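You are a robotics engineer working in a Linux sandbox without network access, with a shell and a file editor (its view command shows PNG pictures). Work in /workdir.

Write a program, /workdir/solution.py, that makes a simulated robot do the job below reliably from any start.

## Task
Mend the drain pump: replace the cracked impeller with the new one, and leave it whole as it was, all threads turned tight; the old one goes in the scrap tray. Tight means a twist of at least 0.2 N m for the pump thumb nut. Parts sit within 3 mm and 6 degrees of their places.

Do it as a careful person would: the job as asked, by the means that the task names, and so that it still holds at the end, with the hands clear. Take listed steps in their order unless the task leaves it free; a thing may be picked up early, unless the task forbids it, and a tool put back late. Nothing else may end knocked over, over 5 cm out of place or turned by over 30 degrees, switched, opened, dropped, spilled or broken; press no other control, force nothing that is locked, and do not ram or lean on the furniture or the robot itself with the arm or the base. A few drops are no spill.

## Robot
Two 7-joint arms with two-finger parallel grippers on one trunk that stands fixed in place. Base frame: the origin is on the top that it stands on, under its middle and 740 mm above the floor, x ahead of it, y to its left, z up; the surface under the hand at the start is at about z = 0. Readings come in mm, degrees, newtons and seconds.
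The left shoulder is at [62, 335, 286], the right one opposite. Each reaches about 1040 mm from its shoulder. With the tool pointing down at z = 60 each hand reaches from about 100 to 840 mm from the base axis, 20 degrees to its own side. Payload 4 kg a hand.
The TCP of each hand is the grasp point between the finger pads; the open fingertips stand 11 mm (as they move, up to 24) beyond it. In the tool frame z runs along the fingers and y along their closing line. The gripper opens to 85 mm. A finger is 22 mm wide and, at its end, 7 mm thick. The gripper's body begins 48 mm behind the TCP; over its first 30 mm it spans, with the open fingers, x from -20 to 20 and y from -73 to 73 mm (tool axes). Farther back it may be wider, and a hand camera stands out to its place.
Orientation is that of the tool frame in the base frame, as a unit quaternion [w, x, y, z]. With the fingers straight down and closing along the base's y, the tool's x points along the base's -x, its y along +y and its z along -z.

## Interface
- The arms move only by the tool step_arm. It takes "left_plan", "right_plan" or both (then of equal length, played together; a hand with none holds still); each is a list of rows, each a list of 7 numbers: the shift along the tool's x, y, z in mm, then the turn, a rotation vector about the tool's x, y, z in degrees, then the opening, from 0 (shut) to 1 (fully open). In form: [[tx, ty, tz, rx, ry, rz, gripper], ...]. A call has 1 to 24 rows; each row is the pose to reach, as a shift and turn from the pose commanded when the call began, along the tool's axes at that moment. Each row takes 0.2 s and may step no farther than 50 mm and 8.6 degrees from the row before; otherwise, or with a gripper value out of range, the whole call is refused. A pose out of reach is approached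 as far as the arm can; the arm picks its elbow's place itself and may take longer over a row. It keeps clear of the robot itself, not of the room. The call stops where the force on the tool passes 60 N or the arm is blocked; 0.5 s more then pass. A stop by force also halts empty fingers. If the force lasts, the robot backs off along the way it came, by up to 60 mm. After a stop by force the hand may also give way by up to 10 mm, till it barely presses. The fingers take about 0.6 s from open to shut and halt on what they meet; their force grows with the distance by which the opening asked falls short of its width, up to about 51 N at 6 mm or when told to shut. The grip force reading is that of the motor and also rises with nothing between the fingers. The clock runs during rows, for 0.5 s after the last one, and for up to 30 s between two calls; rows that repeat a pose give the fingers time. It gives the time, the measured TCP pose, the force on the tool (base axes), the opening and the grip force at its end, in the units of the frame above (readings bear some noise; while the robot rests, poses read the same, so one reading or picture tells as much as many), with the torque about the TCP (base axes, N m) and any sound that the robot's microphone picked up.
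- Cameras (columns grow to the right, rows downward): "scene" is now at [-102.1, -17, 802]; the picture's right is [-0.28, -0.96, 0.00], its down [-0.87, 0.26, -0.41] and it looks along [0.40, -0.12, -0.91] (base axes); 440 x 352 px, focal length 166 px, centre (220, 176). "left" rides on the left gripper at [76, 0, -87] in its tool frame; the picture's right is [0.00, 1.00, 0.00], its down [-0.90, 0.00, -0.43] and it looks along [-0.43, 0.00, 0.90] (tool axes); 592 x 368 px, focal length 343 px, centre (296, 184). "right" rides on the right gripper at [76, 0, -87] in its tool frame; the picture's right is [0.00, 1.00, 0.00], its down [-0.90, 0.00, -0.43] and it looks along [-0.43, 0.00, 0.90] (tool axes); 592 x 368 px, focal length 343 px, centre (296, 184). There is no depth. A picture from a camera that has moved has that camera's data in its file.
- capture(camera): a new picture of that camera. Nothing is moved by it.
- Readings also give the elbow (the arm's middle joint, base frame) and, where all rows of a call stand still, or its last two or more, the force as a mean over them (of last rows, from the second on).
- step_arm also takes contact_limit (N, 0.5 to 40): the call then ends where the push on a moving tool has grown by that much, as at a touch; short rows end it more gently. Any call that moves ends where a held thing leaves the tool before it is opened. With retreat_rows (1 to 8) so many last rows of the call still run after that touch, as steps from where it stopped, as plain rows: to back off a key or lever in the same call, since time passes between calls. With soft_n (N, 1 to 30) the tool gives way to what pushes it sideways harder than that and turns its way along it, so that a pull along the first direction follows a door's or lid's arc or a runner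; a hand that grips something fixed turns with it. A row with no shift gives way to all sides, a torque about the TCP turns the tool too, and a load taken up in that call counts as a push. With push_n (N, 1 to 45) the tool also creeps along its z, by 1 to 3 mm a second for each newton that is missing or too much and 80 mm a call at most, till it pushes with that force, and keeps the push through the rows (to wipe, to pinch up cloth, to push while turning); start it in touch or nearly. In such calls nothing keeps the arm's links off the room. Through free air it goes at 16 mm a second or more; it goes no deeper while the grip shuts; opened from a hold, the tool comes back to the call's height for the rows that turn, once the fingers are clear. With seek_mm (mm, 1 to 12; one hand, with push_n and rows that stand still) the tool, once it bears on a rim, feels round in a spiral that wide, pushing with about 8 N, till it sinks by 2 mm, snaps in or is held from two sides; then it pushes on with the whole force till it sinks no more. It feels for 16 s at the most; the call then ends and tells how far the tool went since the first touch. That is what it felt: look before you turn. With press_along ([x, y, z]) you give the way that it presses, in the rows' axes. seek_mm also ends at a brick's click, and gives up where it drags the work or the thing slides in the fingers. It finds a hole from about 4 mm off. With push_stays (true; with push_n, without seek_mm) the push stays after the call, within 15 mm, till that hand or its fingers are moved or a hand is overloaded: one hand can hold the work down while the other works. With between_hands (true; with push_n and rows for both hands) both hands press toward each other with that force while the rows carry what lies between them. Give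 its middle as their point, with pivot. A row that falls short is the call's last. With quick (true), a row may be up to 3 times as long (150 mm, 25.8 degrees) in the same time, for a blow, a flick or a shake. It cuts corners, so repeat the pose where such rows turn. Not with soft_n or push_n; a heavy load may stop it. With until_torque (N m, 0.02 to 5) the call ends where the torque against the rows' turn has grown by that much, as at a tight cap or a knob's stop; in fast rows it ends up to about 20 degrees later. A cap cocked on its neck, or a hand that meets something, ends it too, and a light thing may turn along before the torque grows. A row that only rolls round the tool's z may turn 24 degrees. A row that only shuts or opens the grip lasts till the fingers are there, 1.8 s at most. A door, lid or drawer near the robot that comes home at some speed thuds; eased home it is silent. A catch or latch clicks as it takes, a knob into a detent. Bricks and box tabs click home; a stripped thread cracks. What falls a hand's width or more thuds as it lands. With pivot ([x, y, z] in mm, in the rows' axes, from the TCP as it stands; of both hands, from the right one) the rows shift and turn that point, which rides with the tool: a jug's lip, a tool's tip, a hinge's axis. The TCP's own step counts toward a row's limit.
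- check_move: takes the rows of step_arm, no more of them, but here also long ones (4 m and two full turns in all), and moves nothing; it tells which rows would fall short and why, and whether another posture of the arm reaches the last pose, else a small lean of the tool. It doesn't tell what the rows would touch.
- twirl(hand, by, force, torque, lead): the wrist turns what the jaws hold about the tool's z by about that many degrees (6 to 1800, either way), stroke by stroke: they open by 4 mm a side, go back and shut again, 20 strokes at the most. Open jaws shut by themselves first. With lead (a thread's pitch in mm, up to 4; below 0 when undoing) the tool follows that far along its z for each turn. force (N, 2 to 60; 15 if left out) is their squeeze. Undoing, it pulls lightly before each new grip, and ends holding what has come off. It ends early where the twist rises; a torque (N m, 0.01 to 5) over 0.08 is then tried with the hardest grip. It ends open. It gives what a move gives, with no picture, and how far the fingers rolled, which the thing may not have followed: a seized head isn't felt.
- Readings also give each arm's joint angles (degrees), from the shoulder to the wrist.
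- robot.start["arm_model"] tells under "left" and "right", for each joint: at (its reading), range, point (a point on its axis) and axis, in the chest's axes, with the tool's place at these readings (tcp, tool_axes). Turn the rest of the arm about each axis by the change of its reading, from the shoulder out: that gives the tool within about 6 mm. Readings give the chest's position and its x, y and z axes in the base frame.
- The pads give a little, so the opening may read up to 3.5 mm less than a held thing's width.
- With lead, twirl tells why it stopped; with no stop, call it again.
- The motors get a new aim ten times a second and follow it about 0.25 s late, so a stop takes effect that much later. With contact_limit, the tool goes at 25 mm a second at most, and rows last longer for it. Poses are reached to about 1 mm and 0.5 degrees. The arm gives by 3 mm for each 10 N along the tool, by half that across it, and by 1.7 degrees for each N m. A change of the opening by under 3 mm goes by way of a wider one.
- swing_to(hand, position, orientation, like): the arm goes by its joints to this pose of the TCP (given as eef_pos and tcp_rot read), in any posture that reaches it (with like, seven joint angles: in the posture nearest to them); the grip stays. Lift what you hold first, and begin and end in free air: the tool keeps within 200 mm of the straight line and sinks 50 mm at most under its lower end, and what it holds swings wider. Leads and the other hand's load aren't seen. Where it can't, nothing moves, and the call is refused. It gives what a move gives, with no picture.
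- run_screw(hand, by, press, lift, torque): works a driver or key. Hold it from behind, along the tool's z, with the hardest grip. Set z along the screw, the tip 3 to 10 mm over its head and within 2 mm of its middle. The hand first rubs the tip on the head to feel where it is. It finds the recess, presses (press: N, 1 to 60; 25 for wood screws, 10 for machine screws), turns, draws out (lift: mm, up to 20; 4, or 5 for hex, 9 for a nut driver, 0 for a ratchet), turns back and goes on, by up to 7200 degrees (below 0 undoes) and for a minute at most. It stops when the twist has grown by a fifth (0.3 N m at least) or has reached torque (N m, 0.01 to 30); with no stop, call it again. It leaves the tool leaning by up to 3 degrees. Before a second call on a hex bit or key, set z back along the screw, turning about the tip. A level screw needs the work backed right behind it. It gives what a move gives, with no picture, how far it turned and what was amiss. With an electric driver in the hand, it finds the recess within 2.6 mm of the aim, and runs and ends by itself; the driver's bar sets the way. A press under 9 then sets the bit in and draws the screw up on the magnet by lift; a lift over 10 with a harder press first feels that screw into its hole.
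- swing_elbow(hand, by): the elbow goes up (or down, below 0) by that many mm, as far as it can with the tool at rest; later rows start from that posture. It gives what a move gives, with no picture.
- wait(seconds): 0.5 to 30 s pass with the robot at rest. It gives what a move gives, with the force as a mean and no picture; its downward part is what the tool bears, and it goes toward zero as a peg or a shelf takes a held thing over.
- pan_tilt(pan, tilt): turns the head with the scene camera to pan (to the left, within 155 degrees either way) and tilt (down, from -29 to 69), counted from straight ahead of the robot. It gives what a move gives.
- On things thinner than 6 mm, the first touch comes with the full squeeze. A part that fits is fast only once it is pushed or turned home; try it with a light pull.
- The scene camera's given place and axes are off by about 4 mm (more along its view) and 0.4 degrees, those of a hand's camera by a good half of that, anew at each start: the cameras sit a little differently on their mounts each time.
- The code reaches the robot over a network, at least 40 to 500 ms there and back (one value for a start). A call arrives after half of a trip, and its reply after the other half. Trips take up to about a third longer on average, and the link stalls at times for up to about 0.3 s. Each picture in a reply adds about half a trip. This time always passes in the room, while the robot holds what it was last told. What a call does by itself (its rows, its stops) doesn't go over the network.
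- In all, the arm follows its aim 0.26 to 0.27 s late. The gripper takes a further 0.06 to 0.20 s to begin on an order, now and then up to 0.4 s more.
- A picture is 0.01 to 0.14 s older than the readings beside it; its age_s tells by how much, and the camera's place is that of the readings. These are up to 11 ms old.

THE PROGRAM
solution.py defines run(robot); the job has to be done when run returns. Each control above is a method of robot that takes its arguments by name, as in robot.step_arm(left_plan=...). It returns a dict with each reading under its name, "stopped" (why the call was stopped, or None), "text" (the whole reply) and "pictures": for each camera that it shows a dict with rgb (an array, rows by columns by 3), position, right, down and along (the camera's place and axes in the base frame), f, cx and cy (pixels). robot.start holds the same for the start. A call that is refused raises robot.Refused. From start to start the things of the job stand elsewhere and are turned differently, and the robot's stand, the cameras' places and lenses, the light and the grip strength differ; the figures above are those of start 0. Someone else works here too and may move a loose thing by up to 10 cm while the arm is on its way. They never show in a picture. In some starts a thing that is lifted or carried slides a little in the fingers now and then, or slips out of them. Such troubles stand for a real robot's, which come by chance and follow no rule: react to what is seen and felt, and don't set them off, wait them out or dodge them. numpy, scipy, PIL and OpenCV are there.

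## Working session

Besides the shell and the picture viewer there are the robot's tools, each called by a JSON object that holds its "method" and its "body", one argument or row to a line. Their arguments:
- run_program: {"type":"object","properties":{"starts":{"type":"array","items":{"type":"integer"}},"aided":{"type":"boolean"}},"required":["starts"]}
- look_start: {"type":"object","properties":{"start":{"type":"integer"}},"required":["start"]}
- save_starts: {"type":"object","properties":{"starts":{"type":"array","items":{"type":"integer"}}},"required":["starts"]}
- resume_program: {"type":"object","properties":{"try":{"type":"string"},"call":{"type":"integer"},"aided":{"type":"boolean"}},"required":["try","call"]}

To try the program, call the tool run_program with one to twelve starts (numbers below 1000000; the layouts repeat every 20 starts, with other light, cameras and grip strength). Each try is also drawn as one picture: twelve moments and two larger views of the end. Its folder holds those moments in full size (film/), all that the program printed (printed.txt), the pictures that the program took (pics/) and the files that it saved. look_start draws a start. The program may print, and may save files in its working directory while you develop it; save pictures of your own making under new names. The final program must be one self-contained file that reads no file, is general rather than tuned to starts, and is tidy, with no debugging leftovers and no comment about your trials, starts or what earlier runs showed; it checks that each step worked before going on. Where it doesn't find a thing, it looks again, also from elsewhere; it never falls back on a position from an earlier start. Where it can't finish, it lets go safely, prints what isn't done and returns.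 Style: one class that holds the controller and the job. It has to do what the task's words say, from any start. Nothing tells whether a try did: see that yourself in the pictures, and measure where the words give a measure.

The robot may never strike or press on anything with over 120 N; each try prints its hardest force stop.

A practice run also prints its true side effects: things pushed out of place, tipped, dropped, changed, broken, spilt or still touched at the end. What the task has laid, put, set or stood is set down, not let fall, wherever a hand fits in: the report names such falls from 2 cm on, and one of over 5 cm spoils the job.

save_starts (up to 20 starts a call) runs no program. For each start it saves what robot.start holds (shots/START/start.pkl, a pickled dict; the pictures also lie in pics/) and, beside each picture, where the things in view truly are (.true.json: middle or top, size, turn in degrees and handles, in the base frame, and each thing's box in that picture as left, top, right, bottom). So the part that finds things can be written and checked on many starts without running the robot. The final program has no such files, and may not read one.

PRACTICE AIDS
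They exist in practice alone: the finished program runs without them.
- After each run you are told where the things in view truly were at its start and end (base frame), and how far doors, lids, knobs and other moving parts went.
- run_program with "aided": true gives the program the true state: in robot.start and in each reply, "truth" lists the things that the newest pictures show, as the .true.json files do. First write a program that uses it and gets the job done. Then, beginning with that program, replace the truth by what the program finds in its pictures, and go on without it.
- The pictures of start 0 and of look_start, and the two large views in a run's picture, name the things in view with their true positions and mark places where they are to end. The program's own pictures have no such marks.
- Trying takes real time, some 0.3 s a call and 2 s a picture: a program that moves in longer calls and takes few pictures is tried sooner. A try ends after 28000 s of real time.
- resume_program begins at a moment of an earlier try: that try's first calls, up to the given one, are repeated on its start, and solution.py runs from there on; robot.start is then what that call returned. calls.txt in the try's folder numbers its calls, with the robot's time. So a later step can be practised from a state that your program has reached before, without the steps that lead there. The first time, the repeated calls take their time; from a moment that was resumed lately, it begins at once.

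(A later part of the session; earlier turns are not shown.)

```bash
cd /workdir; sed -n 298,375p src/job.py; ls runs | tail; ls runs/017_start0 | head -150 | tr '\n' ' '
```

```text
    def find(self, name):
        """Looks for a loose thing from over its last place, from both sides of it, and then all over the table."""
        near = [(self.loose[name][:2, 3], roll) for roll in (0, 80, -80)] if name in self.loose else []
        for (x, y), roll in near + [((270, y), 0) for y in (0, 280, -280)]:
            if not self.held and self.gap < FULL_GAP - 5:
                self.rise()
                self.grip(FULL_GAP)
            self.travel(self.facing((x, y, 280), roll, 15))
            if self.spot(name, self.look()):
                return
        raise RuntimeError(f"the {name} is nowhere to be seen")

    def sight(self, name, view=None):
        """Brings what is known of a thing's place up to date; tells whether it was seen from where the hand is."""
        name = "pump" if name in self.fitted else name
        if self.spot(name, view or self.look()):
            return True
        self.find(name)
        return False

    def calibrate(self):
        """Finds how the working hand's camera sits on its mount, from views of the pump from all sides."""
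        self.find("pump")
        views = []
        for roll, height, aside in ((-90, 215, 45), (-90, 160, -10), (0, 185, -35), (90, 160, 10), (90, 215, -45)):
            before = self.loose["pump"]
            self.travel(self.facing(before[:3, 3] + (0, 0, height), roll) @ frame((0, aside, 0)))
            view = self.look()
            if not self.spot("pump", view) or apart(before, self.loose["pump"]) > 12:
                raise RuntimeError("the pump is not where it was just seen")
            views.append(view)
        met, pose, mount = refine(self.pump_shape(), self.loose["pump"], views, (9, 9, 0, 0, 0, 9),
                                  mount_play=MOUNT_PLAY, reaches=(12, 10, 8, 6, 5, 4, 3, 2, 2))
        if met < LIKELY:
            raise RuntimeError("the views of the pump do not agree")
        self.loose["pump"], self.mounts[self.hand] = pose, mount

    def measure_fitted(self, name, view):
        """How a part sits on the pump, in the pump's frame, or None where it does not show there."""
        thing, expected = THINGS[name], self.where(name)
        view = dict(view, cover=view["cover"] + self.solids(["pump", *self.fitted.keys() - {name}]))
        yaws = range(-45, 45, 6) if thing["shape"] is IMPELLER else (0,)
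        shifts = np.outer(np.arange(-8, 12.0), (0, 0, 1))
        fits = [refine(thing["shape"], guess, [view], (0.1, 0.1, 5, 0, 0, 5 if len(yaws) > 1 else 0))[:2]
                for guess in scan(thing["shape"], view, [expected @ frame(yaw=yaw) for yaw in yaws], shifts, 2)]
        met, pose = best(fits)
        return np.linalg.inv(self.loose["pump"]) @ pose if met >= FAINT else None

    def measure_hold(self, view):
        """Measures how the held part lies in the fingers now."""
        shape, tool = THINGS[self.held]["shape"], self.tool
        pivot = tool @ frame((0, 0, 18))
        play = (3, 0.3, 3, 0.3, 5, 0 if shape is NUT else 2)
        fits = [refine(shape, tool @ self.hold, [view], play, pivot)[:2]]
        if fits[0][0] < SURE:
            poses = [pivot @ twist([0, 0, 0, 0, tilt, 0]) @ np.linalg.inv(pivot) @ tool @ self.hold for tilt in range(-30, 31, 5)]
            shifts = np.array(list(itertools.product(range(-9, 10), [0], range(-8, 14)))) @ tool[:3, :3].T
            fits += [refine(shape, guess, [view], play, pivot)[:2] for guess in scan(shape, view, poses, shifts, 2)]
        met, pose = best(fits)
        if met >= FAINT:
            self.hold = np.linalg.inv(tool) @ pose

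    def survey(self):
        """Clears the view, maps the bare table and finds the pump, the scrap tray and the new impeller."""
        for hand in sorted(SIDES, key=lambda h: -SIDES[h] * self.readings[h + "_eef_pos"][1]):
            self.park(hand)
        self.call(self.robot.pan_tilt, pan=0, tilt=66)
        view = make_view(self.robot.capture(camera="scene")["pictures"]["scene"])
        wood = cv2.medianBlur(colour_maps(view, 0)["wood"].astype(np.uint8), 3)
        self.free = cv2.distanceTransform(wood, cv2.DIST_L2, 5) * CELL
        self.bench = (cv2.morphologyEx(wood, cv2.MORPH_CLOSE, disc(100)) > 0) & (GRID[..., 0] > 70)
        for name in ("pump", "scrap tray", "new impeller"):
            mask = colour_maps(view, THINGS[name]["level"])[THINGS[name]["colour"]]
            for pose in self.loose.values():
                mask &= distances(pose) > 75
            for pose in self.candidates(name, mask)[:1]:
                self.loose[name] = pose
012_start0
013_start0
014_start0
015_start0
016_start1
016_start12
016_start19
016_start4
017_start0
017_start1
calls.txt film film.png fit_002_spot_pump.jpg fit_003_spot_pump.jpg fit_004_spot_pump.jpg fit_005_spot_pump.jpg fit_006_spot_pump.jpg fit_007_spot_pump.jpg fit_008_spot_pump.jpg fit_009_spot_pump.jpg fit_010_spot_pump.jpg fit_011_spot_pump.jpg fit_012_spot_pump.jpg fit_013_spot_pump.jpg fit_014_spot_pump.jpg fit_015_hold_first_nut.jpg fit_016_hold_first_nut.jpg fit_017_spot_pump.jpg fit_018_spot_pump.jpg fit_019_spot_pump.jpg fit_020_spot_pump.jpg fit_021_spot_pump.jpg fit_022_spot_pump.jpg fit_023_spot_pump.jpg fit_024_hold_second_nut.jpg fit_025_hold_second_nut.jpg fit_026_spot_pump.jpg fit_027_spot_pump.jpg fit_028_hold_cover.jpg fit_029_hold_cover.jpg fit_030_spot_pump.jpg fit_031_spot_pump.jpg fit_032_spot_pump.jpg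 fit_033_spot_pump.jpg fit_034_spot_pump.jpg fit_035_spot_pump.jpg fit_036_fitted_cracked_impeller.jpg fit_036_spot_pump.jpg fit_037_fitted_cracked_impeller.jpg fit_037_spot_pump.jpg fit_038_hold_cracked_impeller.jpg fit_039_hold_cracked_impeller.jpg fit_039_spot_scrap_tray.jpg fit_040_hold_cracked_impeller.jpg fit_040_spot_scrap_tray.jpg fit_041_spot_cracked_impeller.jpg fit_042_spot_cracked_impeller.jpg fit_043_spot_new_impeller.jpg fit_044_spot_new_impeller.jpg fit_045_hold_new_impeller.jpg fit_046_hold_new_impeller.jpg fit_046_spot_pump.jpg fit_047_hold_new_impeller.jpg fit_047_spot_pump.jpg fit_048_fitted_new_impeller.jpg fit_048_spot_pump.jpg fit_049_spot_cover.jpg fit_050_spot_cover.jpg fit_051_hold_cover.jpg fit_052_hold_cover.jpg fit_052_spot_pump.jpg fit_053_hold_cover.jpg fit_053_spot_pump.jpg fit_054_fitted_cover.jpg fit_054_spot_pump.jpg fit_055_spot_first_nut.jpg fit_056_spot_first_nut.jpg fit_057_hold_first_nut.jpg fit_058_hold_first_nut.jpg fit_058_spot_pump.jpg fit_059_hold_first_nut.jpg fit_059_spot_pump.jpg fit_060_hold_first_nut.jpg fit_060_spot_pump.jpg fit_061_hold_first_nut.jpg fit_061_spot_pump.jpg fit_062_hold_first_nut.jpg fit_062_spot_pump.jpg fit_063_hold_first_nut.jpg fit_063_spot_pump.jpg fit_064_hold_first_nut.jpg fit_064_spot_pump.jpg fit_065_hold_first_nut.jpg fit_066_spot_first_nut.jpg fit_067_spot_first_nut.jpg fit_068_hold_first_nut.jpg fit_069_hold_first_nut.jpg fit_069_spot_pump.jpg fit_070_hold_first_nut.jpg fit_070_spot_pump.jpg fit_071_hold_first_nut.jpg fit_071_spot_pump.jpg fit_072_hold_first_nut.jpg fit_072_spot_pump.jpg fit_073_hold_first_nut.jpg fit_073_spot_pump.jpg fit_074_hold_first_nut.jpg fit_074_spot_pump.jpg fit_075_hold_first_nut.jpg fit_075_spot_pump.jpg fit_076_hold_first_nut.jpg fit_077_spot_first_nut.jpg fit_078_spot_first_nut.jpg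 fit_079_hold_first_nut.jpg fit_080_hold_first_nut.jpg fit_080_spot_pump.jpg fit_081_hold_first_nut.jpg fit_081_spot_pump.jpg fit_082_hold_first_nut.jpg fit_082_spot_pump.jpg fit_083_hold_first_nut.jpg fit_083_spot_pump.jpg fit_084_hold_first_nut.jpg fit_084_spot_pump.jpg fit_085_hold_first_nut.jpg fit_085_spot_pump.jpg fit_086_hold_first_nut.jpg fit_086_spot_pump.jpg fit_087_hold_first_nut.jpg fit_088_spot_first_nut.jpg fit_089_spot_first_nut.jpg fit_090_hold_first_nut.jpg fit_091_hold_first_nut.jpg fit_091_spot_pump.jpg fit_092_hold_first_nut.jpg fit_092_spot_pump.jpg fit_093_hold_first_nut.jpg fit_093_spot_pump.jpg fit_094_hold_first_nut.jpg fit_094_spot_pump.jpg fit_095_hold_first_nut.jpg fit_095_spot_pump.jpg fit_096_hold_first_nut.jpg fit_096_spot_pump.jpg fit_097_hold_first_nut.jpg fit_097_spot_pump.jpg fit_098_hold_first_nut.jpg fit_099_spot_first_nut.jpg fit_100_spot_first_nut.jpg fit_101_hold_first_nut.jpg fit_102_hold_first_nut.jpg fit_102_spot_pump.jpg fit_103_hold_first_nut.jpg fit_103_spot_pump.jpg fit_104_hold_first_nut.jpg fit_104_spot_pump.jpg fit_105_hold_first_nut.jpg fit_105_spot_pump.jpg fit_106_hold_first_nut.jpg 
```

```bash
cd /workdir; cut -c1-260 runs/017_start0/log.txt | head -130
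```

```text
   0.0  > survey left #0
   0.0    > park left left #0
   0.8      #2 swing_to {'hand': 'left'} [326.3, 220.5, 725.8] F [0.7, -0.4, 0.7] gap 85.1 q [23, -16, 2, 52, -1, 99, 2] elb [-42, 380, 691] 
   9.1    > park right left #2
  10.0      #4 swing_to {'hand': 'right'} [325.8, -220.2, 725.7] F [-0.3, 0.7, 0.0] gap 85.2 q [22, -16, 1, 52, -1, 99, 2] elb [-45, -378, 693] 
  18.0    #5 pan_tilt {'pan': 0, 'tilt': 66} [325.9, -220.1, 725.7] F [0.5, 0.6, 0.1] gap 85.2 q [22, -16, 1, 52, -1, 99, 2] elb [-45, -378, 693] 
  19.3    > park left right #6
  19.3    > calibrate right #6
  19.3      > find pump right #6
  19.3        #7 swing_to {'hand': 'right'} [240.2, 3.3, 279.9] F [0.4, 0.5, -1.0] gap 85.2 q [53, 2, -8, 112, 0, 51, 1] elb [71, -323, 707] 
  23.3        pic 2 spot pump True met 0.72 of 6 [0.71 0.57 0.18 0.17] (250.9 11.5 0.0 y-86.1 l0.0) TRUE [253.0, 8.0] z0.0 yaw -86.0 tilt 0 3.4s
  30.8      pic 3 spot pump True met 0.75 of 3 [0.68 0.59] (254.3 11.4 0.0 y-86.1 l0.0) TRUE [253.0, 8.0] z0.0 yaw -86.0 tilt 0 0.4s
  32.7      pic 4 spot pump True met 0.68 of 3 [0.41 0.38] (255.2 11.9 0.0 y-86.0 l0.0) TRUE [253.0, 8.0] z0.0 yaw -86.0 tilt 0 0.4s
  36.7      pic 5 spot pump True met 0.74 of 3 [0.64 0.61] (250.7 10.1 0.0 y-86.0 l0.0) TRUE [253.0, 8.0] z0.0 yaw -86.0 tilt 0 0.4s
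  40.8      pic 6 spot pump True met 0.72 of 3 [0.48 0.4 ] (252.1 6.1 0.0 y-86.1 l0.0) TRUE [253.0, 8.0] z0.0 yaw -86.0 tilt 0 0.4s
  42.7      pic 7 spot pump True met 0.72 of 3 [0.57 0.54] (252.7 6.2 0.0 y-86.1 l0.0) TRUE [253.0, 8.0] z0.0 yaw -86.0 tilt 0 0.4s
  42.7    mount [ 3.1   0.65 -3.83 -0.37 -0.03 -0.16] met 0.65 (254.0 9.1 0.0 y-85.9 l0.0) TRUE [253.0, 8.0] z0.0 yaw -86.0 tilt 0
  42.7  > take_off first nut right #18
  42.7    > park left right #18
  42.7    > park left right #18
  51.3    pic 8 spot pump True met 0.70 of 3 [0.52 0.47] (254.4 9.1 0.0 y-85.9 l0.0) TRUE [253.0, 8.0] z0.0 yaw -86.0 tilt 0 0.4s
  51.3    > park left right #22
  54.5    pic 9 spot pump True met 0.62 of 3 [0.4  0.38] (254.1 9.0 0.0 y-85.9 l0.0) TRUE [253.0, 8.0] z0.0 yaw -86.0 tilt 0 0.4s
  67.7    pic 10 spot pump True met 0.57 of 3 [0.35 0.31] (254.1 9.2 0.0 y-86.2 l0.0) TRUE [253.0, 8.0] z0.0 yaw -86.0 tilt 0 0.4s
  75.7    advance -180 z 72.5 (250.7 57.3 111.2 y-25.8 l0.2) gf 24.6 elb [257, -180, 630] nut rel 217 z 85.0 motor [253.0, 9.0, 42.0] -88.0
  87.8    advance -180 z 73.0 (251.0 57.3 111.5 y-25.5 l0.3) gf 24.0 elb [232, -169, 639] nut rel 38 z 85.0 motor [253.0, 9.0, 42.0] -88.0
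  96.8    advance -180 z 73.5 (250.9 57.5 111.5 y-25.7 l0.4) gf 24.0 elb [236, -172, 638] nut rel 218 z 86.0 motor [253.0, 9.0, 42.0] -88.0
 101.3    pic 11 spot pump True met 0.56 of 3 [0.47 0.28] (254.4 10.0 0.0 y-87.5 l0.0) TRUE [253.0, 9.0] z0.0 yaw -88.0 tilt 0 0.4s
 109.0    advance -180 z 74.0 (252.0 58.3 112.0 y-26.0 l0.3) gf 24.3 elb [231, -169, 636] nut rel 39 z 86.0 motor [253.0, 10.0, 42.0] -89.0
 120.2    advance -180 z 74.5 (252.4 58.0 110.9 y-25.8 l0.3) gf 24.4 elb [235, -173, 634] nut rel 221 z 87.0 motor [253.0, 10.0, 42.0] -89.0
 131.7    advance -180 z 75.0 (252.0 58.3 111.9 y-26.2 l0.1) gf 19.4 elb [230, -171, 635] nut rel 43 z 87.0 motor [253.0, 10.0, 42.0] -89.0
 136.1    pic 12 spot pump True met 0.56 of 3 [0.41 0.27] (254.3 11.2 0.0 y-88.6 l0.0) TRUE [253.0, 10.0] z0.0 yaw -89.0 tilt 0 0.3s
 142.0    advance -180 z 75.5 (252.9 59.3 110.9 y-25.7 l0.2) gf 18.4 elb [232, -170, 634] nut rel 227 z 88.0 motor [254.0, 11.0, 42.0] -90.0
 152.8    advance -180 z 76.0 (252.1 60.8 111.8 y-25.5 l0.2) gf 19.0 elb [234, -171, 634] nut rel 46 z 88.0 motor [252.0, 13.0, 42.0] -88.0
 164.6    advance -180 z 76.5 (252.2 59.1 111.9 y-26.2 l0.3) gf 19.4 elb [234, -172, 635] nut rel 228 z 89.0 motor [255.0, 10.0, 42.0] -90.0
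 168.8    pic 13 spot pump True met 0.52 of 3 [0.49 0.19] (256.1 10.9 0.0 y-89.9 l0.0) TRUE [255.0, 10.0] z0.0 yaw -90.0 tilt 0 0.3s
 176.5    advance -180 z 77.0 (256.3 59.2 111.0 y-26.1 l0.3) gf 19.2 elb [235, -171, 634] nut rel 49 z 89.0 motor [256.0, 11.0, 42.0] -91.0
 186.5    advance -180 z 77.5 (256.5 58.9 111.3 y-25.9 l0.3) gf 18.9 elb [230, -170, 634] nut rel 229 z 90.0 motor [255.0, 11.0, 42.0] -91.0
 195.3    advance -180 z 78.0 (256.1 59.3 111.3 y-26.4 l0.3) gf 18.9 elb [238, -169, 632] nut rel 50 z 90.0 motor [255.0, 11.0, 42.0] -91.0
 199.8    pic 14 spot pump True met 0.51 of 12 [0.51 0.4  0.36 0.3 ] (256.4 11.9 0.0 y-91.0 l0.0) TRUE [255.0, 11.0] z0.0 yaw -91.0 tilt 0 9.9s
 217.3    advance -180 z 78.0 (256.5 59.6 112.3 y-25.7 l0.1) gf 19.4 elb [234, -170, 633] nut rel 231 z 90.0 motor [255.0, 11.0, 42.0] -91.0
 222.4    pic 15 hold first nut met 0.53 of 1 [] [-0.77  0.86 34.15] axis [ 0.  0. -1.] (257.7 60.2 115.6 y-91.0 l0.1) TRUE [257.0, 60.0] z116.0 yaw 139.0 tilt 1 0.0s
 222.4    free place first nut [369. 111.]
 222.4    > put 0 right #119
 233.1      pic 16 hold first nut met 0.69 of 4 [0.53 0.49 0.43] [ 0.05  0.62 35.08] axis [ 0.01  0.   -1.  ] (369.3 111.4 7.0 y179.8 l0.8) TRUE [369.0, 111.0] z8.0 yaw 50.0 tilt 1 0.1s
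 237.9      lower short 1.9 (368.3 110.7 34.0 y-115.2 l0.7)
 241.3  > take_off second nut right #130
 241.3    > park left right #130
 241.3    > park left right #130
 246.3    pic 17 spot pump True met 0.70 of 3 [0.55 0.43] (256.4 12.3 0.0 y-91.4 l0.0) TRUE [255.0, 11.0] z0.0 yaw -91.0 tilt 0 0.3s
 246.3    > park left right #133
 249.5    pic 18 spot pump True met 0.65 of 3 [0.6  0.49] (256.4 12.3 0.0 y-91.4 l0.0) TRUE [255.0, 11.0] z0.0 yaw -91.0 tilt 0 0.3s
 265.7    pic 19 spot pump True met 0.59 of 3 [0.32 0.25] (256.3 12.4 0.0 y-91.3 l0.0) TRUE [255.0, 11.0] z0.0 yaw -91.0 tilt 0 0.3s
 272.4    advance -180 z 72.5 (255.8 -36.4 111.6 y-32.6 l0.2) gf 19.4 elb [247, -247, 656] nut rel 216 z 85.0 motor [256.0, 11.0, 42.0] -90.0
 284.1    advance -180 z 73.0 (256.1 -36.7 110.9 y-33.0 l0.4) gf 18.4 elb [234, -241, 658] nut rel 41 z 85.0 motor [256.0, 12.0, 42.0] -91.0
 292.6    advance -180 z 73.5 (256.2 -36.4 110.8 y-32.4 l0.4) gf 18.0 elb [231, -238, 661] nut rel 221 z 86.0 motor [256.0, 12.0, 42.0] -90.0
 297.0    pic 20 spot pump True met 0.59 of 3 [0.58 0.25] (257.0 12.6 0.0 y-90.4 l0.0) TRUE [256.0, 12.0] z0.0 yaw -90.0 tilt 0 0.3s
 305.0    advance -180 z 74.0 (256.9 -36.1 111.9 y-32.8 l0.1) gf 18.6 elb [230, -238, 660] nut rel 40 z 87.0 motor [257.0, 11.0, 42.0] -89.0
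 315.3    advance -180 z 74.5 (257.1 -35.8 111.1 y-32.9 l0.1) gf 18.6 elb [233, -238, 660] nut rel 221 z 87.0 motor [256.0, 12.0, 42.0] -90.0
 324.3    advance -180 z 75.0 (257.5 -36.4 111.1 y-33.0 l0.0) gf 19.2 elb [230, -238, 658] nut rel 41 z 87.0 motor [257.0, 11.0, 42.0] -89.0
 329.0    pic 21 spot pump True met 0.61 of 3 [0.6  0.24] (257.8 11.8 0.0 y-88.3 l0.0) TRUE [257.0, 11.0] z0.0 yaw -88.0 tilt 0 0.3s
 336.7    advance -180 z 75.5 (260.2 -37.0 111.5 y-33.1 l0.2) gf 18.9 elb [237, -244, 659] nut rel 219 z 88.0 motor [258.0, 11.0, 42.0] -87.0
 348.5    advance -180 z 76.0 (259.1 -36.0 111.0 y-33.2 l0.0) gf 18.5 elb [231, -239, 660] nut rel 40 z 88.0 motor [256.0, 13.0, 42.0] -88.0
 358.3    advance -180 z 76.5 (259.4 -36.3 111.4 y-33.1 l0.2) gf 19.1 elb [234, -241, 660] nut rel 215 z 89.0 motor [257.0, 10.0, 42.0] -84.0
 362.5    pic 22 spot pump True met 0.55 of 3 [0.48 0.19] (257.2 10.2 0.0 y-84.9 l0.0) TRUE [256.0, 9.0] z0.0 yaw -85.0 tilt 0 0.3s
 370.1    advance -180 z 77.0 (261.8 -37.2 112.3 y-33.7 l0.1) gf 22.8 elb [235, -242, 656] nut rel 27 z 90.0 motor [257.0, 10.0, 42.0] -84.0
 379.6    advance -180 z 77.5 (261.9 -38.7 111.5 y-34.0 l0.0) gf 19.3 elb [238, -245, 655] nut rel 207 z 90.0 motor [257.0, 8.0, 42.0] -84.0
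 390.6    advance -180 z 78.0 (262.4 -36.8 112.2 y-33.7 l0.2) gf 18.7 elb [234, -242, 658] nut rel 27 z 91.0 motor [256.0, 12.0, 42.0] -84.0
 394.6    pic 23 spot pump True met 0.55 of 3 [0.45 0.29] (257.3 12.2 0.0 y-84.3 l0.0) TRUE [256.0, 12.0] z0.0 yaw -84.0 tilt 0 0.3s
 402.1    advance -180 z 78.0 (262.1 -35.7 112.4 y-33.8 l0.2) gf 18.8 elb [231, -239, 658] nut rel 209 z 91.0 motor [257.0, 11.0, 42.0] -83.0
 407.2    pic 24 hold second nut met 0.47 of 4 [0.39 0.39 0.22] [-4.8   0.43 37.77] axis [ 0.02  0.   -1.  ] (266.2 -37.1 112.7 y-84.2 l1.2) TRUE [263.0, -36.0] z117.0 yaw 126.0 tilt 0 0.1s
 407.2    free place second nut [147. 114.]
 407.2    > put 0 right #233
 417.4      pic 25 hold second nut met 0.52 of 1 [] [-1.17  0.63 35.82] axis [-0.08  0.   -1.  ] (148.2 118.2 10.0 y-149.9 l6.0) TRUE [147.0, 118.0] z12.0 yaw 61.0 tilt 2 0.0s
 420.3      lower short 1.2 (146.3 117.7 33.8 y-99.6 l4.6)
 423.4  > take_off cover right #242
 423.4    > pick cover right #242
 423.4      > park left right #242
 428.9      pic 26 spot pump True met 0.61 of 3 [0.6  0.38] (258.0 12.7 0.0 y-83.0 l0.0) TRUE [257.0, 11.0] z0.0 yaw -83.0 tilt 0 0.3s
 428.9      > park left right #246
 431.8      pic 27 spot pump True met 0.58 of 3 [0.4  0.39] (257.6 12.7 0.0 y-83.0 l0.0) TRUE [257.0, 11.0] z0.0 yaw -83.0 tilt 0 0.3s
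 439.5      pic 28 hold cover met 0.60 of 1 [] [-0.74 -0.39 54.46] axis [-0.   -0.01 -1.  ] (257.5 13.1 88.2 y-83.0 l0.1) TRUE [242.0, 11.0] z89.0 yaw -83.0 tilt 0 0.0s
 439.5    free place cover [ 420. -291.]
 439.5    > put 0 right #253
 449.9      pic 29 hold cover met 0.65 of 1 [] [-0.53 -0.64 54.26] axis [-0.   -0.01 -1.  ] (419.8 -291.0 8.2 y-90.0 l0.3) TRUE [404.0, -292.0] z9.0 yaw -90.0 tilt 0 0.0s
 453.1      #262 step_arm {'contact_limit': 5.0} [420.8, -291.9, 53.7] F [0.3, -0.7, 0.7] gap 26.5 q [12, 32, 9, 122, -10, 27, 4] elb [276, -291, 644] ["stopped in row 5 (right hand): the force on the tool changed by as much as was asked; the commanded pose no
 455.1      lower short 2.4 (420.8 -291.9 53.7 y179.7 l0.4)
 458.3  > scrap cracked impeller right #264
 458.3    > pick cracked impeller right #264
 458.3      > park right right #264
 461.0        #267 swing_to {'hand': 'right'} [324.9, -220.7, 726.1] F [-0.5, 0.0, 0.8] gap 43.6 q [22, -16, 1, 52, -1, 99, 2] elb [-48, -381, 690] 
 464.2      > calibrate left #267
 464.2        > find pump left #267
 464.2          #268 swing_to {'hand': 'left'} [257.0, 12.7, 279.9] F [0.5, -0.2, -0.6] gap 85.1 q [48, 1, -10, 113, 0, 51, 1] elb [66, 329, 706] 
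 467.8          pic 30 spot pump True met 0.74 of 3 [0.71 0.58] (255.7 12.6 0.0 y-83.0 l0.0) TRUE [257.0, 11.0] z0.0 yaw -83.0 tilt 0 0.2s
 472.0        pic 31 spot pump True met 0.73 of 3 [0.62 0.61] (256.0 12.0 0.0 y-83.1 l0.0) TRUE [257.0, 11.0] z0.0 yaw -83.0 tilt 0 0.2s
 473.6        pic 32 spot pump True met 0.65 of 3 [0.56 0.46] (258.5 12.3 0.0 y-82.9 l0.0) TRUE [257.0, 11.0] z0.0 yaw -83.0 tilt 0 0.2s
 477.5        pic 33 spot pump True met 0.69 of 3 [0.61 0.6 ] (256.9 10.8 0.0 y-83.0 l0.0) TRUE [257.0, 11.0] z0.0 yaw -83.0 tilt 0 0.2s
 481.5        pic 34 spot pump True met 0.62 of 3 [0.52 0.5 ] (256.7 13.5 0.0 y-82.8 l0.0) TRUE [257.0, 11.0] z0.0 yaw -83.0 tilt 0 0.2s
 483.1        pic 35 spot pump True met 0.79 of 3 [0.6  0.48] (258.0 12.8 0.0 y-83.0 l0.0) TRUE [257.0, 11.0] z0.0 yaw -83.0 tilt 0 0.3s
 483.1      mount [ 0.59 -0.    3.61  0.13 -0.15  0.26] met 0.65 (257.4 12.0 0.0 y-83.3 l0.0) TRUE [257.0, 11.0] z0.0 yaw -83.0 tilt 0
 488.0      pic 36 spot pump True met 0.67 of 3 [0.59 0.53] (257.4 12.0 0.0 y-83.3 l0.0) TRUE [257.0, 11.0] z0.0 yaw -83.0 tilt 0 0.2s
 488.0      pic 36 spot pump True met 0.67 of 3 [0.59 0.53] (257.4 12.0 0.0 y-83.3 l0.0) TRUE [257.0, 11.0] z0.0 yaw -83.0 tilt 0 0.2s
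 488.0      pic 36 fitted cracked impeller met 0.65 of 3 [0.64 0.47] (0.0 -0.1 60.3 y-0.3 l0.0) TRUE [257.0, 12.0] z60.0 yaw -84.0 tilt 0
 488.0      > park right left #282
 491.7      pic 37 spot pump True met 0.62 of 3 [0.43 0.41] (257.5 11.4 0.0 y-83.2 l0.0) TRUE [257.0, 11.0] z0.0 yaw -83.0 tilt 0 0.2s
 491.7      pic 37 spot pump True met 0.59 of 3 [0.46 0.4 ] (257.3 11.8 0.0 y-83.3 l0.0) TRUE [257.0, 11.0] z0.0 yaw -83.0 tilt 0 0.2s
 491.7      pic 37 fitted cracked impeller met 0.55 of 3 [0.54 0.39] (0.0 -0.1 60.1 y-0.5 l0.0) TRUE [257.0, 12.0] z60.0 yaw -84.0 tilt 0
 500.6      pic 38 hold cracked impeller met 0.52 of 1 [] [-1.01 -0.24 30.04] axis [-0. -0. -1.] (257.6 13.1 89.2 y-83.7 l0.4) TRUE [258.0, 13.0] z90.0 yaw -84.0 tilt 0 0.0s
 500.6    > put scrap tray 12 left #291
 504.9      pic 39 hold cracked impeller met 0.56 of 1 [] [-0.97  0.01 31.17] axis [-0.02  0.   -1.  ] (236.9 -259.7 127.8 y-120.5 l0.8) TRUE [237.0, -261.0] z130.0 yaw -120.0 tilt 1 0.0s
 504.9      pic 39 spot scrap tray True met 0.53 of 3 [0.48 0.25] (231.9 -255.1 0.0 y28.6 l0.0) TRUE [231.0, -256.0] z0.0 yaw -63.0 tilt 0 0.2s
 511.0      pic 40 hold cracked impeller met 0.55 of 1 [] [-1.51 -0.73 31.3 ] axis [-0.01  0.   -1.  ] (231.7 -255.9 23.5 y-121.7 l1.0) TRUE [232.0, -257.0] z24.0 yaw -121.0 tilt 2 0.0s
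 511.0      pic 40 spot scrap tray True met 0.43 of 6 [0.38 0.3  0.27 0.18] (231.2 -253.9 0.0 y28.1 l0.0) TRUE [231.0, -256.0] z0.0 yaw -63.0 tilt 0 0.8s
 518.3      lower short 1.0 (231.0 -256.8 33.3 y103.4 l0.5)
 521.1    pic 41 spot cracked impeller False met 0.59 of 3 [0.5  0.47] (231.2 -254.9 4.0 y-122.2 l0.0) TRUE [231.0, -256.0] z4.0 yaw -122.0 tilt 0 0.2s
 521.1    > find cracked impeller left #303
 525.9      pic 42 spot cracked impeller True met 0.72 of 3 [0.72 0.7 ] (232.0 -254.6 1.7 y-121.9 l0.0) TRUE [231.0, -256.0] z4.0 yaw -122.0 tilt 0 0.2s
 525.9  > fit new impeller left #307
 525.9    > pick new impeller left #307
 525.9      > park left left #307
 527.7        #309 swing_to {'hand': 'left'} [326.3, 220.4, 725.8] F [0.5, 0.6, 0.7] gap 85.2 q [23, -16, 1, 52, -1, 99, 1] elb [-45, 381, 691] 
 530.9      #310 swing_to {'hand': 'right'} [283.0, 282.0, 260.0] F [0.3, -0.4, -0.2] gap 43.6 q [70, 54, 1, 30, -1, 97, -24] elb [181, -13, 533] 
 540.5      pic 43 spot new impeller True met 0.76 of 3 [0.74 0.6 ] (292.8 320.2 1.5 y56.1 l0.0) TRUE [291.0, 319.0] z0.0 yaw 57.0 tilt 0 0.2s
 540.5      > park left right #314
 549.5      pic 44 spot new impeller True met 0.62 of 3 [0.58 0.46] (292.2 320.3 0.9 y56.6 l0.0) TRUE [291.0, 319.0] z0.0 yaw 57.0 tilt 0 0.2s
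 557.8      pic 45 hold new impeller met 0.53 of 4 [0.52 0.51 0.49] [ 0.54  0.71 31.39] axis [-0.01 -0.   -1.  ] (293.2 320.4 30.1 y56.9 l0.5) TRUE [293.0, 320.0] z30.0 yaw 57.0 tilt 0 0.2s
 557.8    > put pump 15.4 right #325
 563.8      pic 46 hold new impeller met 0.72 of 1 [] [ 0.1   0.49 32.26] axis [-0. -0. -1.] (258.2 11.8 127.8 y6.4 l0.3) TRUE [258.0, 12.0] z129.0 yaw 6.0 tilt 1 0.0s
 563.8      pic 46 spot pump True met 0.66 of 3 [0.44 0.43] (258.4 12.5 0.0 y-83.0 l0.0) TRUE [257.0, 12.0] z0.0 yaw -83.0 tilt 0 0.2s
```

```bash
cd /workdir; cut -c1-230 runs/017_start0/log.txt | grep -v "park" | sed -n 115,175p; cat dev/mont.py
```

```text
 563.8      pic 46 spot pump True met 0.66 of 3 [0.44 0.43] (258.4 12.5 0.0 y-83.0 l0.0) TRUE [257.0, 12.0] z0.0 yaw -83.0 tilt 0 0.2s
 567.6      pic 47 hold new impeller met 0.69 of 1 [] [ 0.13  0.51 31.84] axis [-0.01 -0.01 -1.  ] (258.8 13.4 84.4 y6.8 l0.2) TRUE [258.0, 13.0] z85.0 yaw 7.0 tilt 1 0.0s
 567.6      pic 47 spot pump True met 0.60 of 3 [0.41 0.35] (258.4 11.9 0.0 y-82.9 l0.0) TRUE [257.0, 12.0] z0.0 yaw -83.0 tilt 0 0.2s
 571.1      #335 step_arm {'contact_limit': 5.0} [257.5, 12.0, 90.5] F [-1.4, -0.9, 0.2] gap 24.6 q [60, 30, 0, 114, 0, 37, -8] elb [171, -154, 652] ["stopped in row 15 (right hand): the force on the tool changed by as much as was
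 575.0      lower short 1.7 (257.5 12.0 90.5 y-128.2 l0.4)
 578.0    pic 48 spot pump True met 0.68 of 3 [0.59 0.5 ] (258.4 13.0 0.0 y-83.0 l0.0) TRUE [257.0, 12.0] z0.0 yaw -83.0 tilt 0 0.3s
 578.0    pic 48 fitted new impeller met 0.68 of 3 [0.68 0.51] (-0.0 0.0 60.0 y89.8 l0.0) TRUE [257.0, 12.0] z60.0 yaw 7.0 tilt 0
 578.0  > fit cover right #338
 578.0    > pick cover right #338
 585.5      pic 49 spot cover True met 0.64 of 3 [0.61 0.46] (420.3 -290.9 0.0 y-90.2 l0.0) TRUE [404.0, -292.0] z0.0 yaw -90.0 tilt 0 0.2s
 588.3      pic 50 spot cover True met 0.63 of 6 [0.45 0.44 0.43 0.36] (420.4 -291.0 0.0 y-90.3 l0.0) TRUE [404.0, -292.0] z0.0 yaw -90.0 tilt 0 1.0s
 596.5      pic 51 hold cover met 0.65 of 1 [] [ 0.12 -0.69 55.11] axis [ 0.  0. -1.] (420.5 -290.3 29.5 y-90.1 l0.2) TRUE [405.0, -291.0] z30.0 yaw -90.0 tilt 0 0.0s
 596.5    > put pump 26 right #350
 601.0      pic 52 hold cover met 0.60 of 1 [] [-0.34 -0.27 55.1 ] axis [ 0.01  0.   -1.  ] (258.1 12.0 128.7 y-83.2 l0.1) TRUE [242.0, 9.0] z129.0 yaw -83.0 tilt 0 0.0s
 601.0      pic 52 spot pump True met 0.68 of 3 [0.48 0.39] (258.3 12.7 0.0 y-83.1 l0.0) TRUE [257.0, 12.0] z0.0 yaw -83.0 tilt 0 0.3s
 604.0      pic 53 hold cover met 0.59 of 1 [] [-0.26 -0.6  55.18] axis [ 0.  0. -1.] (258.3 13.2 91.2 y-82.7 l0.2) TRUE [243.0, 11.0] z91.0 yaw -83.0 tilt 0 0.0s
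 604.0      pic 53 spot pump True met 0.59 of 3 [0.42 0.4 ] (258.4 12.6 0.0 y-83.0 l0.0) TRUE [257.0, 12.0] z0.0 yaw -83.0 tilt 0 0.3s
 607.4      #359 step_arm {'contact_limit': 5.0} [258.5, 12.0, 112.7] F [-1.2, -0.3, 0.1] gap 26.5 q [64, 27, 6, 112, -4, 41, -49] elb [150, -159, 658] ["stopped in row 22 (right hand): the force on the tool changed by as much as 
 612.6      lower short 2.5 (258.5 12.0 112.7 y-173.0 l0.1)
 615.7    pic 54 spot pump True met 0.60 of 3 [0.41 0.4 ] (259.0 13.2 0.0 y-83.0 l0.0) TRUE [257.0, 12.0] z0.0 yaw -83.0 tilt 0 0.3s
 615.7    pic 54 fitted cover met 0.67 of 1 [] (-0.1 -0.1 57.6 y0.0 l0.0) TRUE [243.0, 10.0] z58.0 yaw -83.0 tilt 0
 615.7  > fasten first nut right #362
 615.7    > fit first nut right #362
 615.7      > pick first nut right #362
 622.7        lower short -1.4 (368.5 110.6 101.1 y-119.7 l0.1)
 624.1        pic 55 spot first nut True met 0.88 of 1 [] (369.2 111.9 0.0 y-179.7 l0.0) TRUE [368.0, 111.0] z0.0 yaw 51.0 tilt 0 0.1s
 627.1        pic 56 spot first nut True met 0.80 of 1 [] (369.1 111.8 0.0 y-179.7 l0.0) TRUE [368.0, 111.0] z0.0 yaw 51.0 tilt 0 0.1s
 635.8        pic 57 hold first nut met 0.59 of 1 [] [-2.14  0.51 33.75] axis [ 0.02 -0.   -1.  ] (368.9 110.3 28.5 y-179.7 l0.9) TRUE [368.0, 111.0] z30.0 yaw 50.0 tilt 0 0.0s
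 635.8      > put pump 6 right #376
 639.3        pic 58 hold first nut met 0.55 of 1 [] [-1.87  0.79 31.95] axis [ 0.02  0.   -1.  ] (253.7 60.1 132.2 y-172.8 l0.2) TRUE [253.0, 60.0] z134.0 yaw 54.0 tilt 1 0.0s
 639.3        pic 58 spot pump True met 0.63 of 3 [0.61 0.35] (259.1 12.9 0.0 y-82.7 l0.0) TRUE [257.0, 12.0] z0.0 yaw -83.0 tilt 0 0.3s
 642.5        pic 59 hold first nut met 0.54 of 1 [] [-2.6   0.72 32.34] axis [ 0.03  0.   -1.  ] (252.7 60.0 91.5 y-172.8 l0.6) TRUE [252.0, 61.0] z93.0 yaw 54.0 tilt 1 0.0s
 642.5        pic 59 spot pump True met 0.63 of 3 [0.39 0.33] (258.9 13.0 0.0 y-82.7 l0.0) TRUE [257.0, 12.0] z0.0 yaw -83.0 tilt 0 0.3s
 644.9        #384 step_arm {'contact_limit': 5.0} [253.9, 62.7, 114.7] F [-0.4, -0.4, 0.0] gap 25.3 q [57, 31, -9, 106, 7, 43, -3] elb [182, -155, 647] ["stopped in row 8 (right hand): the force on the tool changed by as much as 
 647.1        lower short 7.3 (253.9 62.7 114.7 y-112.8 l1.6)
 648.4        pic 60 hold first nut met 0.52 of 1 [] [-3.73  0.59 33.34] axis [ 0.05  0.   -1.  ] (253.0 60.2 91.8 y-172.8 l1.3) TRUE [253.0, 62.0] z94.0 yaw 54.0 tilt 1 0.0s
 648.4        pic 60 spot pump True met 0.61 of 3 [0.37 0.35] (258.7 12.9 0.0 y-82.7 l0.0) TRUE [257.0, 12.0] z0.0 yaw -83.0 tilt 0 0.3s
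 651.8        #390 step_arm {'contact_limit': 5.0} [252.3, 62.5, 115.0] F [0.3, -1.3, 0.3] gap 25.3 q [57, 30, -10, 107, 7, 40, -3] elb [180, -160, 652] ["stopped in row 8 (right hand): the force on the tool changed by as much as 
 654.0        lower short 6.5 (252.3 62.5 115.0 y-112.8 l3.0)
 655.3        pic 61 hold first nut met 0.56 of 1 [] [-4.05  0.79 33.65] axis [ 0.07  0.   -1.  ] (252.1 60.1 91.7 y-172.6 l0.8) TRUE [252.0, 62.0] z94.0 yaw 54.0 tilt 3 0.0s
 655.3        pic 61 spot pump True met 0.57 of 3 [0.46 0.43] (259.0 12.9 0.0 y-82.7 l0.0) TRUE [257.0, 12.0] z0.0 yaw -83.0 tilt 0 0.3s
 656.8        #394 step_arm {'contact_limit': 5.0} [253.3, 63.1, 115.0] F [-0.8, -0.1, 0.2] gap 25.3 q [57, 30, -9, 108, 7, 40, -3] elb [176, -161, 652] ["stopped in row 8 (right hand): the force on the tool changed by as much as 
 659.1        lower short 6.1 (253.3 63.1 115.0 y-112.7 l3.6)
 660.4        pic 62 hold first nut met 0.59 of 1 [] [-3.76  0.64 33.32] axis [ 0.07  0.   -1.  ] (253.3 61.4 92.8 y-172.6 l0.3) TRUE [253.0, 62.0] z95.0 yaw 54.0 tilt 3 0.0s
 660.4        pic 62 spot pump True met 0.59 of 3 [0.35 0.34] (258.9 13.1 0.0 y-82.7 l0.0) TRUE [257.0, 12.0] z0.0 yaw -83.0 tilt 0 0.3s
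 661.9        #398 step_arm {'contact_limit': 5.0} [252.4, 60.8, 114.9] F [0.1, 0.9, 0.4] gap 25.3 q [56, 29, -10, 109, 7, 39, -3] elb [179, -165, 654] ["stopped in row 8 (right hand): the force on the tool changed by as much as w
 664.1        lower short 6.5 (252.4 60.8 114.9 y-112.7 l4.1)
 665.4        pic 63 hold first nut met 0.56 of 1 [] [-3.79  0.79 33.1 ] axis [ 0.07  0.   -1.  ] (252.4 59.9 92.3 y-173.2 l0.5) TRUE [252.0, 61.0] z94.0 yaw 53.0 tilt 4 0.0s
 665.4        pic 63 spot pump True met 0.60 of 3 [0.38 0.33] (258.7 13.0 0.0 y-82.7 l0.0) TRUE [257.0, 12.0] z0.0 yaw -83.0 tilt 0 0.3s
 667.8        #403 step_arm {'contact_limit': 5.0} [252.5, 60.9, 114.8] F [-0.7, -0.4, 0.7] gap 25.3 q [57, 29, -10, 109, 8, 39, -4] elb [177, -163, 654] ["stopped in row 8 (right hand): the force on the tool changed by as much as
 670.0        lower short 6.5 (252.5 60.9 114.8 y-112.9 l4.3)
 671.3        pic 64 hold first nut met 0.58 of 1 [] [-4.13  0.59 32.96] axis [ 0.07  0.   -1.  ] (252.7 60.0 92.6 y-172.9 l0.2) TRUE [252.0, 61.0] z94.0 yaw 54.0 tilt 4 0.0s
 671.3        pic 64 spot pump True met 0.60 of 3 [0.36 0.34] (258.7 12.9 0.0 y-82.7 l0.0) TRUE [257.0, 12.0] z0.0 yaw -83.0 tilt 0 0.3s
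 674.7        #409 step_arm {'contact_limit': 5.0} [252.2, 61.6, 114.7] F [0.3, -0.4, 0.2] gap 25.3 q [57, 29, -10, 109, 8, 39, -3] elb [178, -162, 656] ["stopped in row 7 (right hand): the force on the tool changed by as much as 
 676.8        lower short 6.5 (252.2 61.6 114.7 y-112.5 l4.2)
 678.1  !!!! Trouble: the first nut does not go down into its place
 678.1  > free_the_hand right #410
 678.1    free place first nut [354. 129.]
 678.1    > put 0 right #410
 687.5      pic 65 hold first nut met 0.68 of 1 [] [-1.9   0.55 30.04] axis [ 0.01  0.   -1.  ] (354.1 130.3 11.1 y-179.7 l3.4) TRUE [353.0, 130.0] z12.0 yaw 46.0 tilt 4 0.0s
 692.3      lower short 1.6 (354.0 130.7 28.7 y-120.3 l0.8)
import sys
from PIL import Image
# usage: mont.py out cols scale [rot180] files...
out,cols,sc=sys.argv[1],int(sys.argv[2]),float(sys.argv[3]); fs=sys.argv[4:]
rot=fs[0]=='rot'
if rot: fs=fs[1:]
ims=[Image.open(f).convert('RGB') for f in fs]
ims=[(i.rotate(180) if rot else i).resize((int(i.width*sc),int(i.height*sc)),Image.LANCZOS) for i in ims]
w=max(i.width for i in ims);h=max(i.height for i in ims)
M=Image.new('RGB',(w*cols,h*((len(ims)+cols-1)//cols)))
for k,i in enumerate(ims): M.paste(i,((k%cols)*w,(k//cols)*h))
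M.save(out)
```

```bash
cd /workdir; python dev/mont.py /tmp/m.png 2 0.8 runs/017_start0/fit_057_hold_first_nut.jpg runs/017_start0/fit_059_hold_first_nut.jpg runs/017_start0/fit_024_hold_second_nut.jpg runs/017_start0/fit_016_hold_first_nut.jpg
```

```text
(no output)
```

View /tmp/m.png

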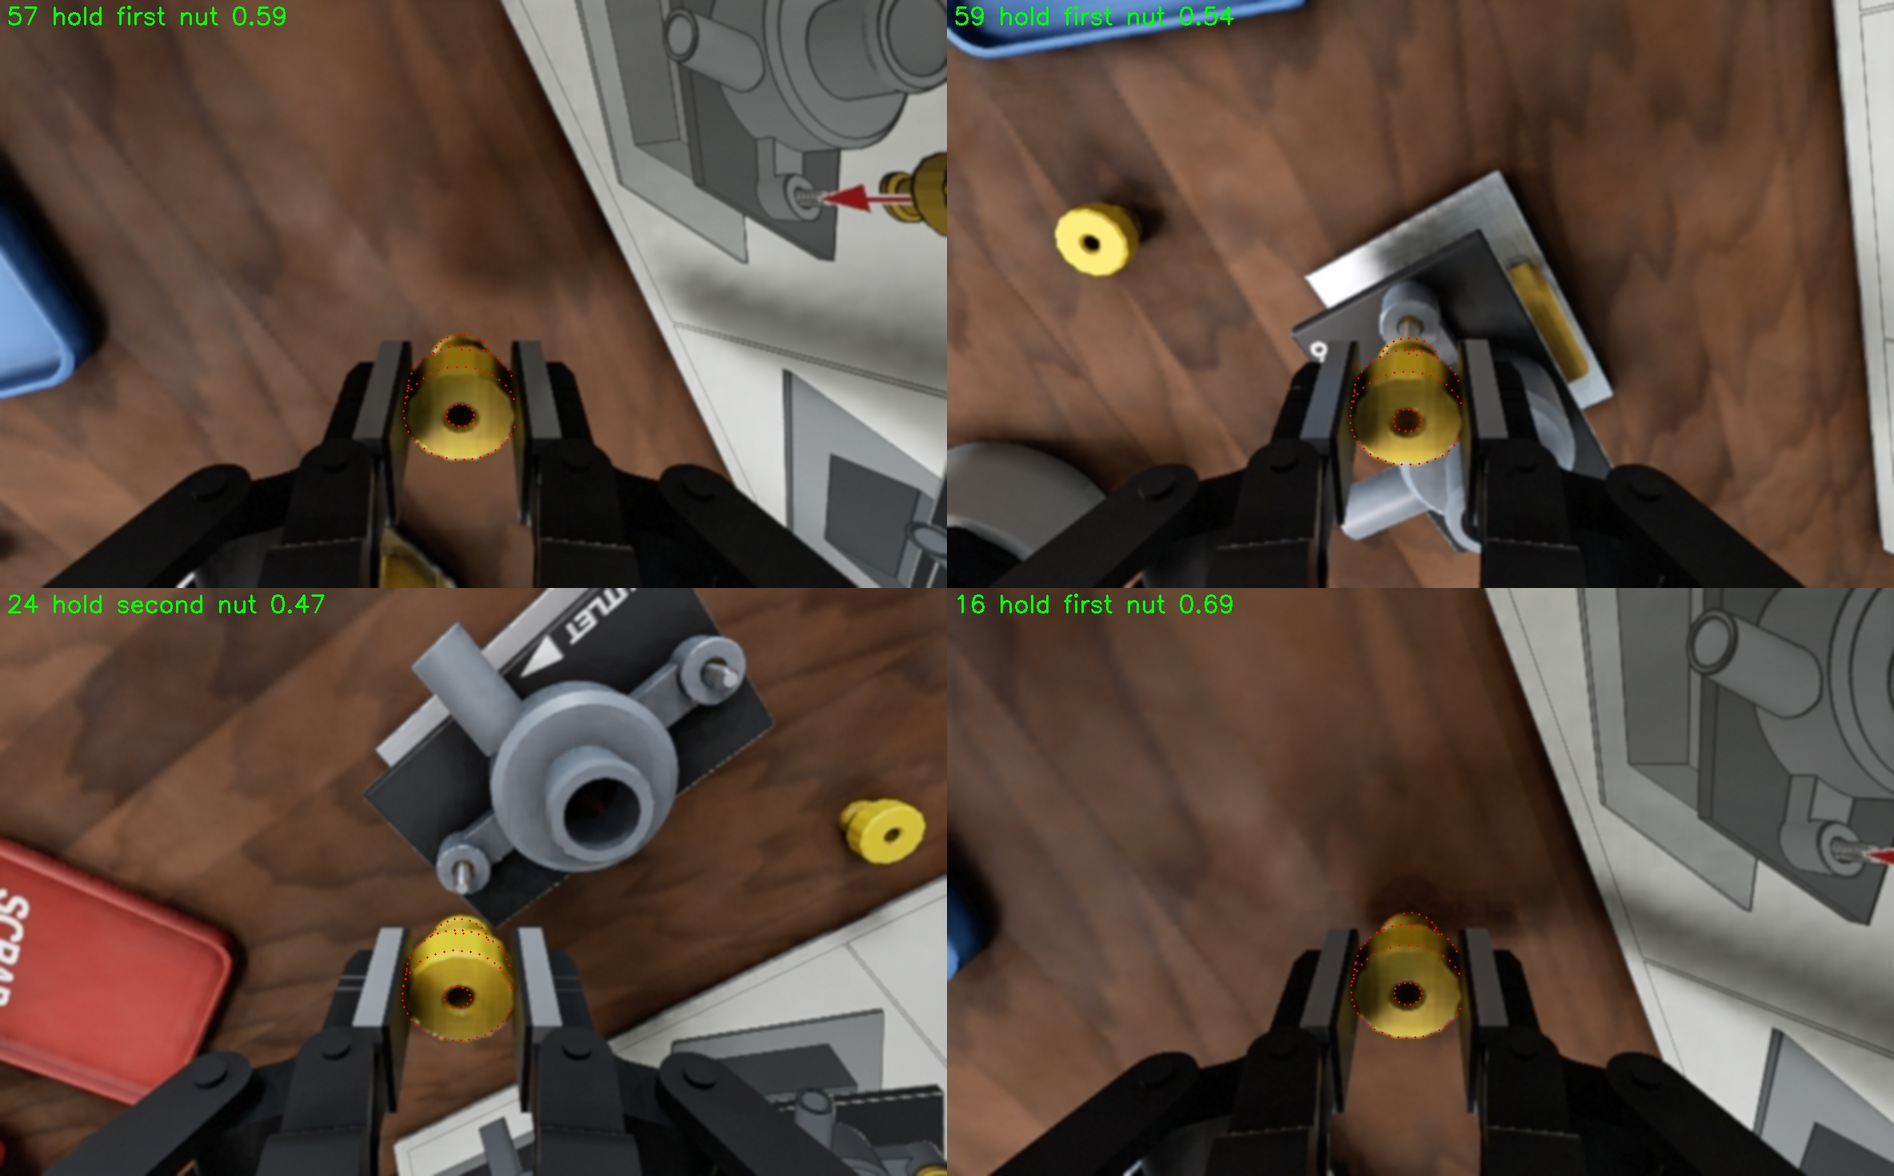

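```bash
cd /workdir; ls runs/017_start0/pics | head -8; cat runs/017_start0/pics/057_right.json 2>/dev/null | head -40; python - <<'E'
from PIL import Image
import glob
fs=['runs/017_start0/fit_%s.jpg'%s for s in ('057_hold_first_nut','059_hold_first_nut','024_hold_second_nut','016_hold_first_nut','015_hold_first_nut','064_hold_first_nut')]
M=Image.new('RGB',(1800,1320))
for k,f in enumerate(fs):
    im=Image.open(f).crop((475,385,675,605)).resize((600,660),Image.BICUBIC)
    M.paste(im,((k%3)*600,(k//3)*660))
M.save('/tmp/m.png')
E
```

```text
000_left.json
000_left.png
000_right.json
000_right.png
000_scene.json
000_scene.png
008_scene.json
008_scene.png
```

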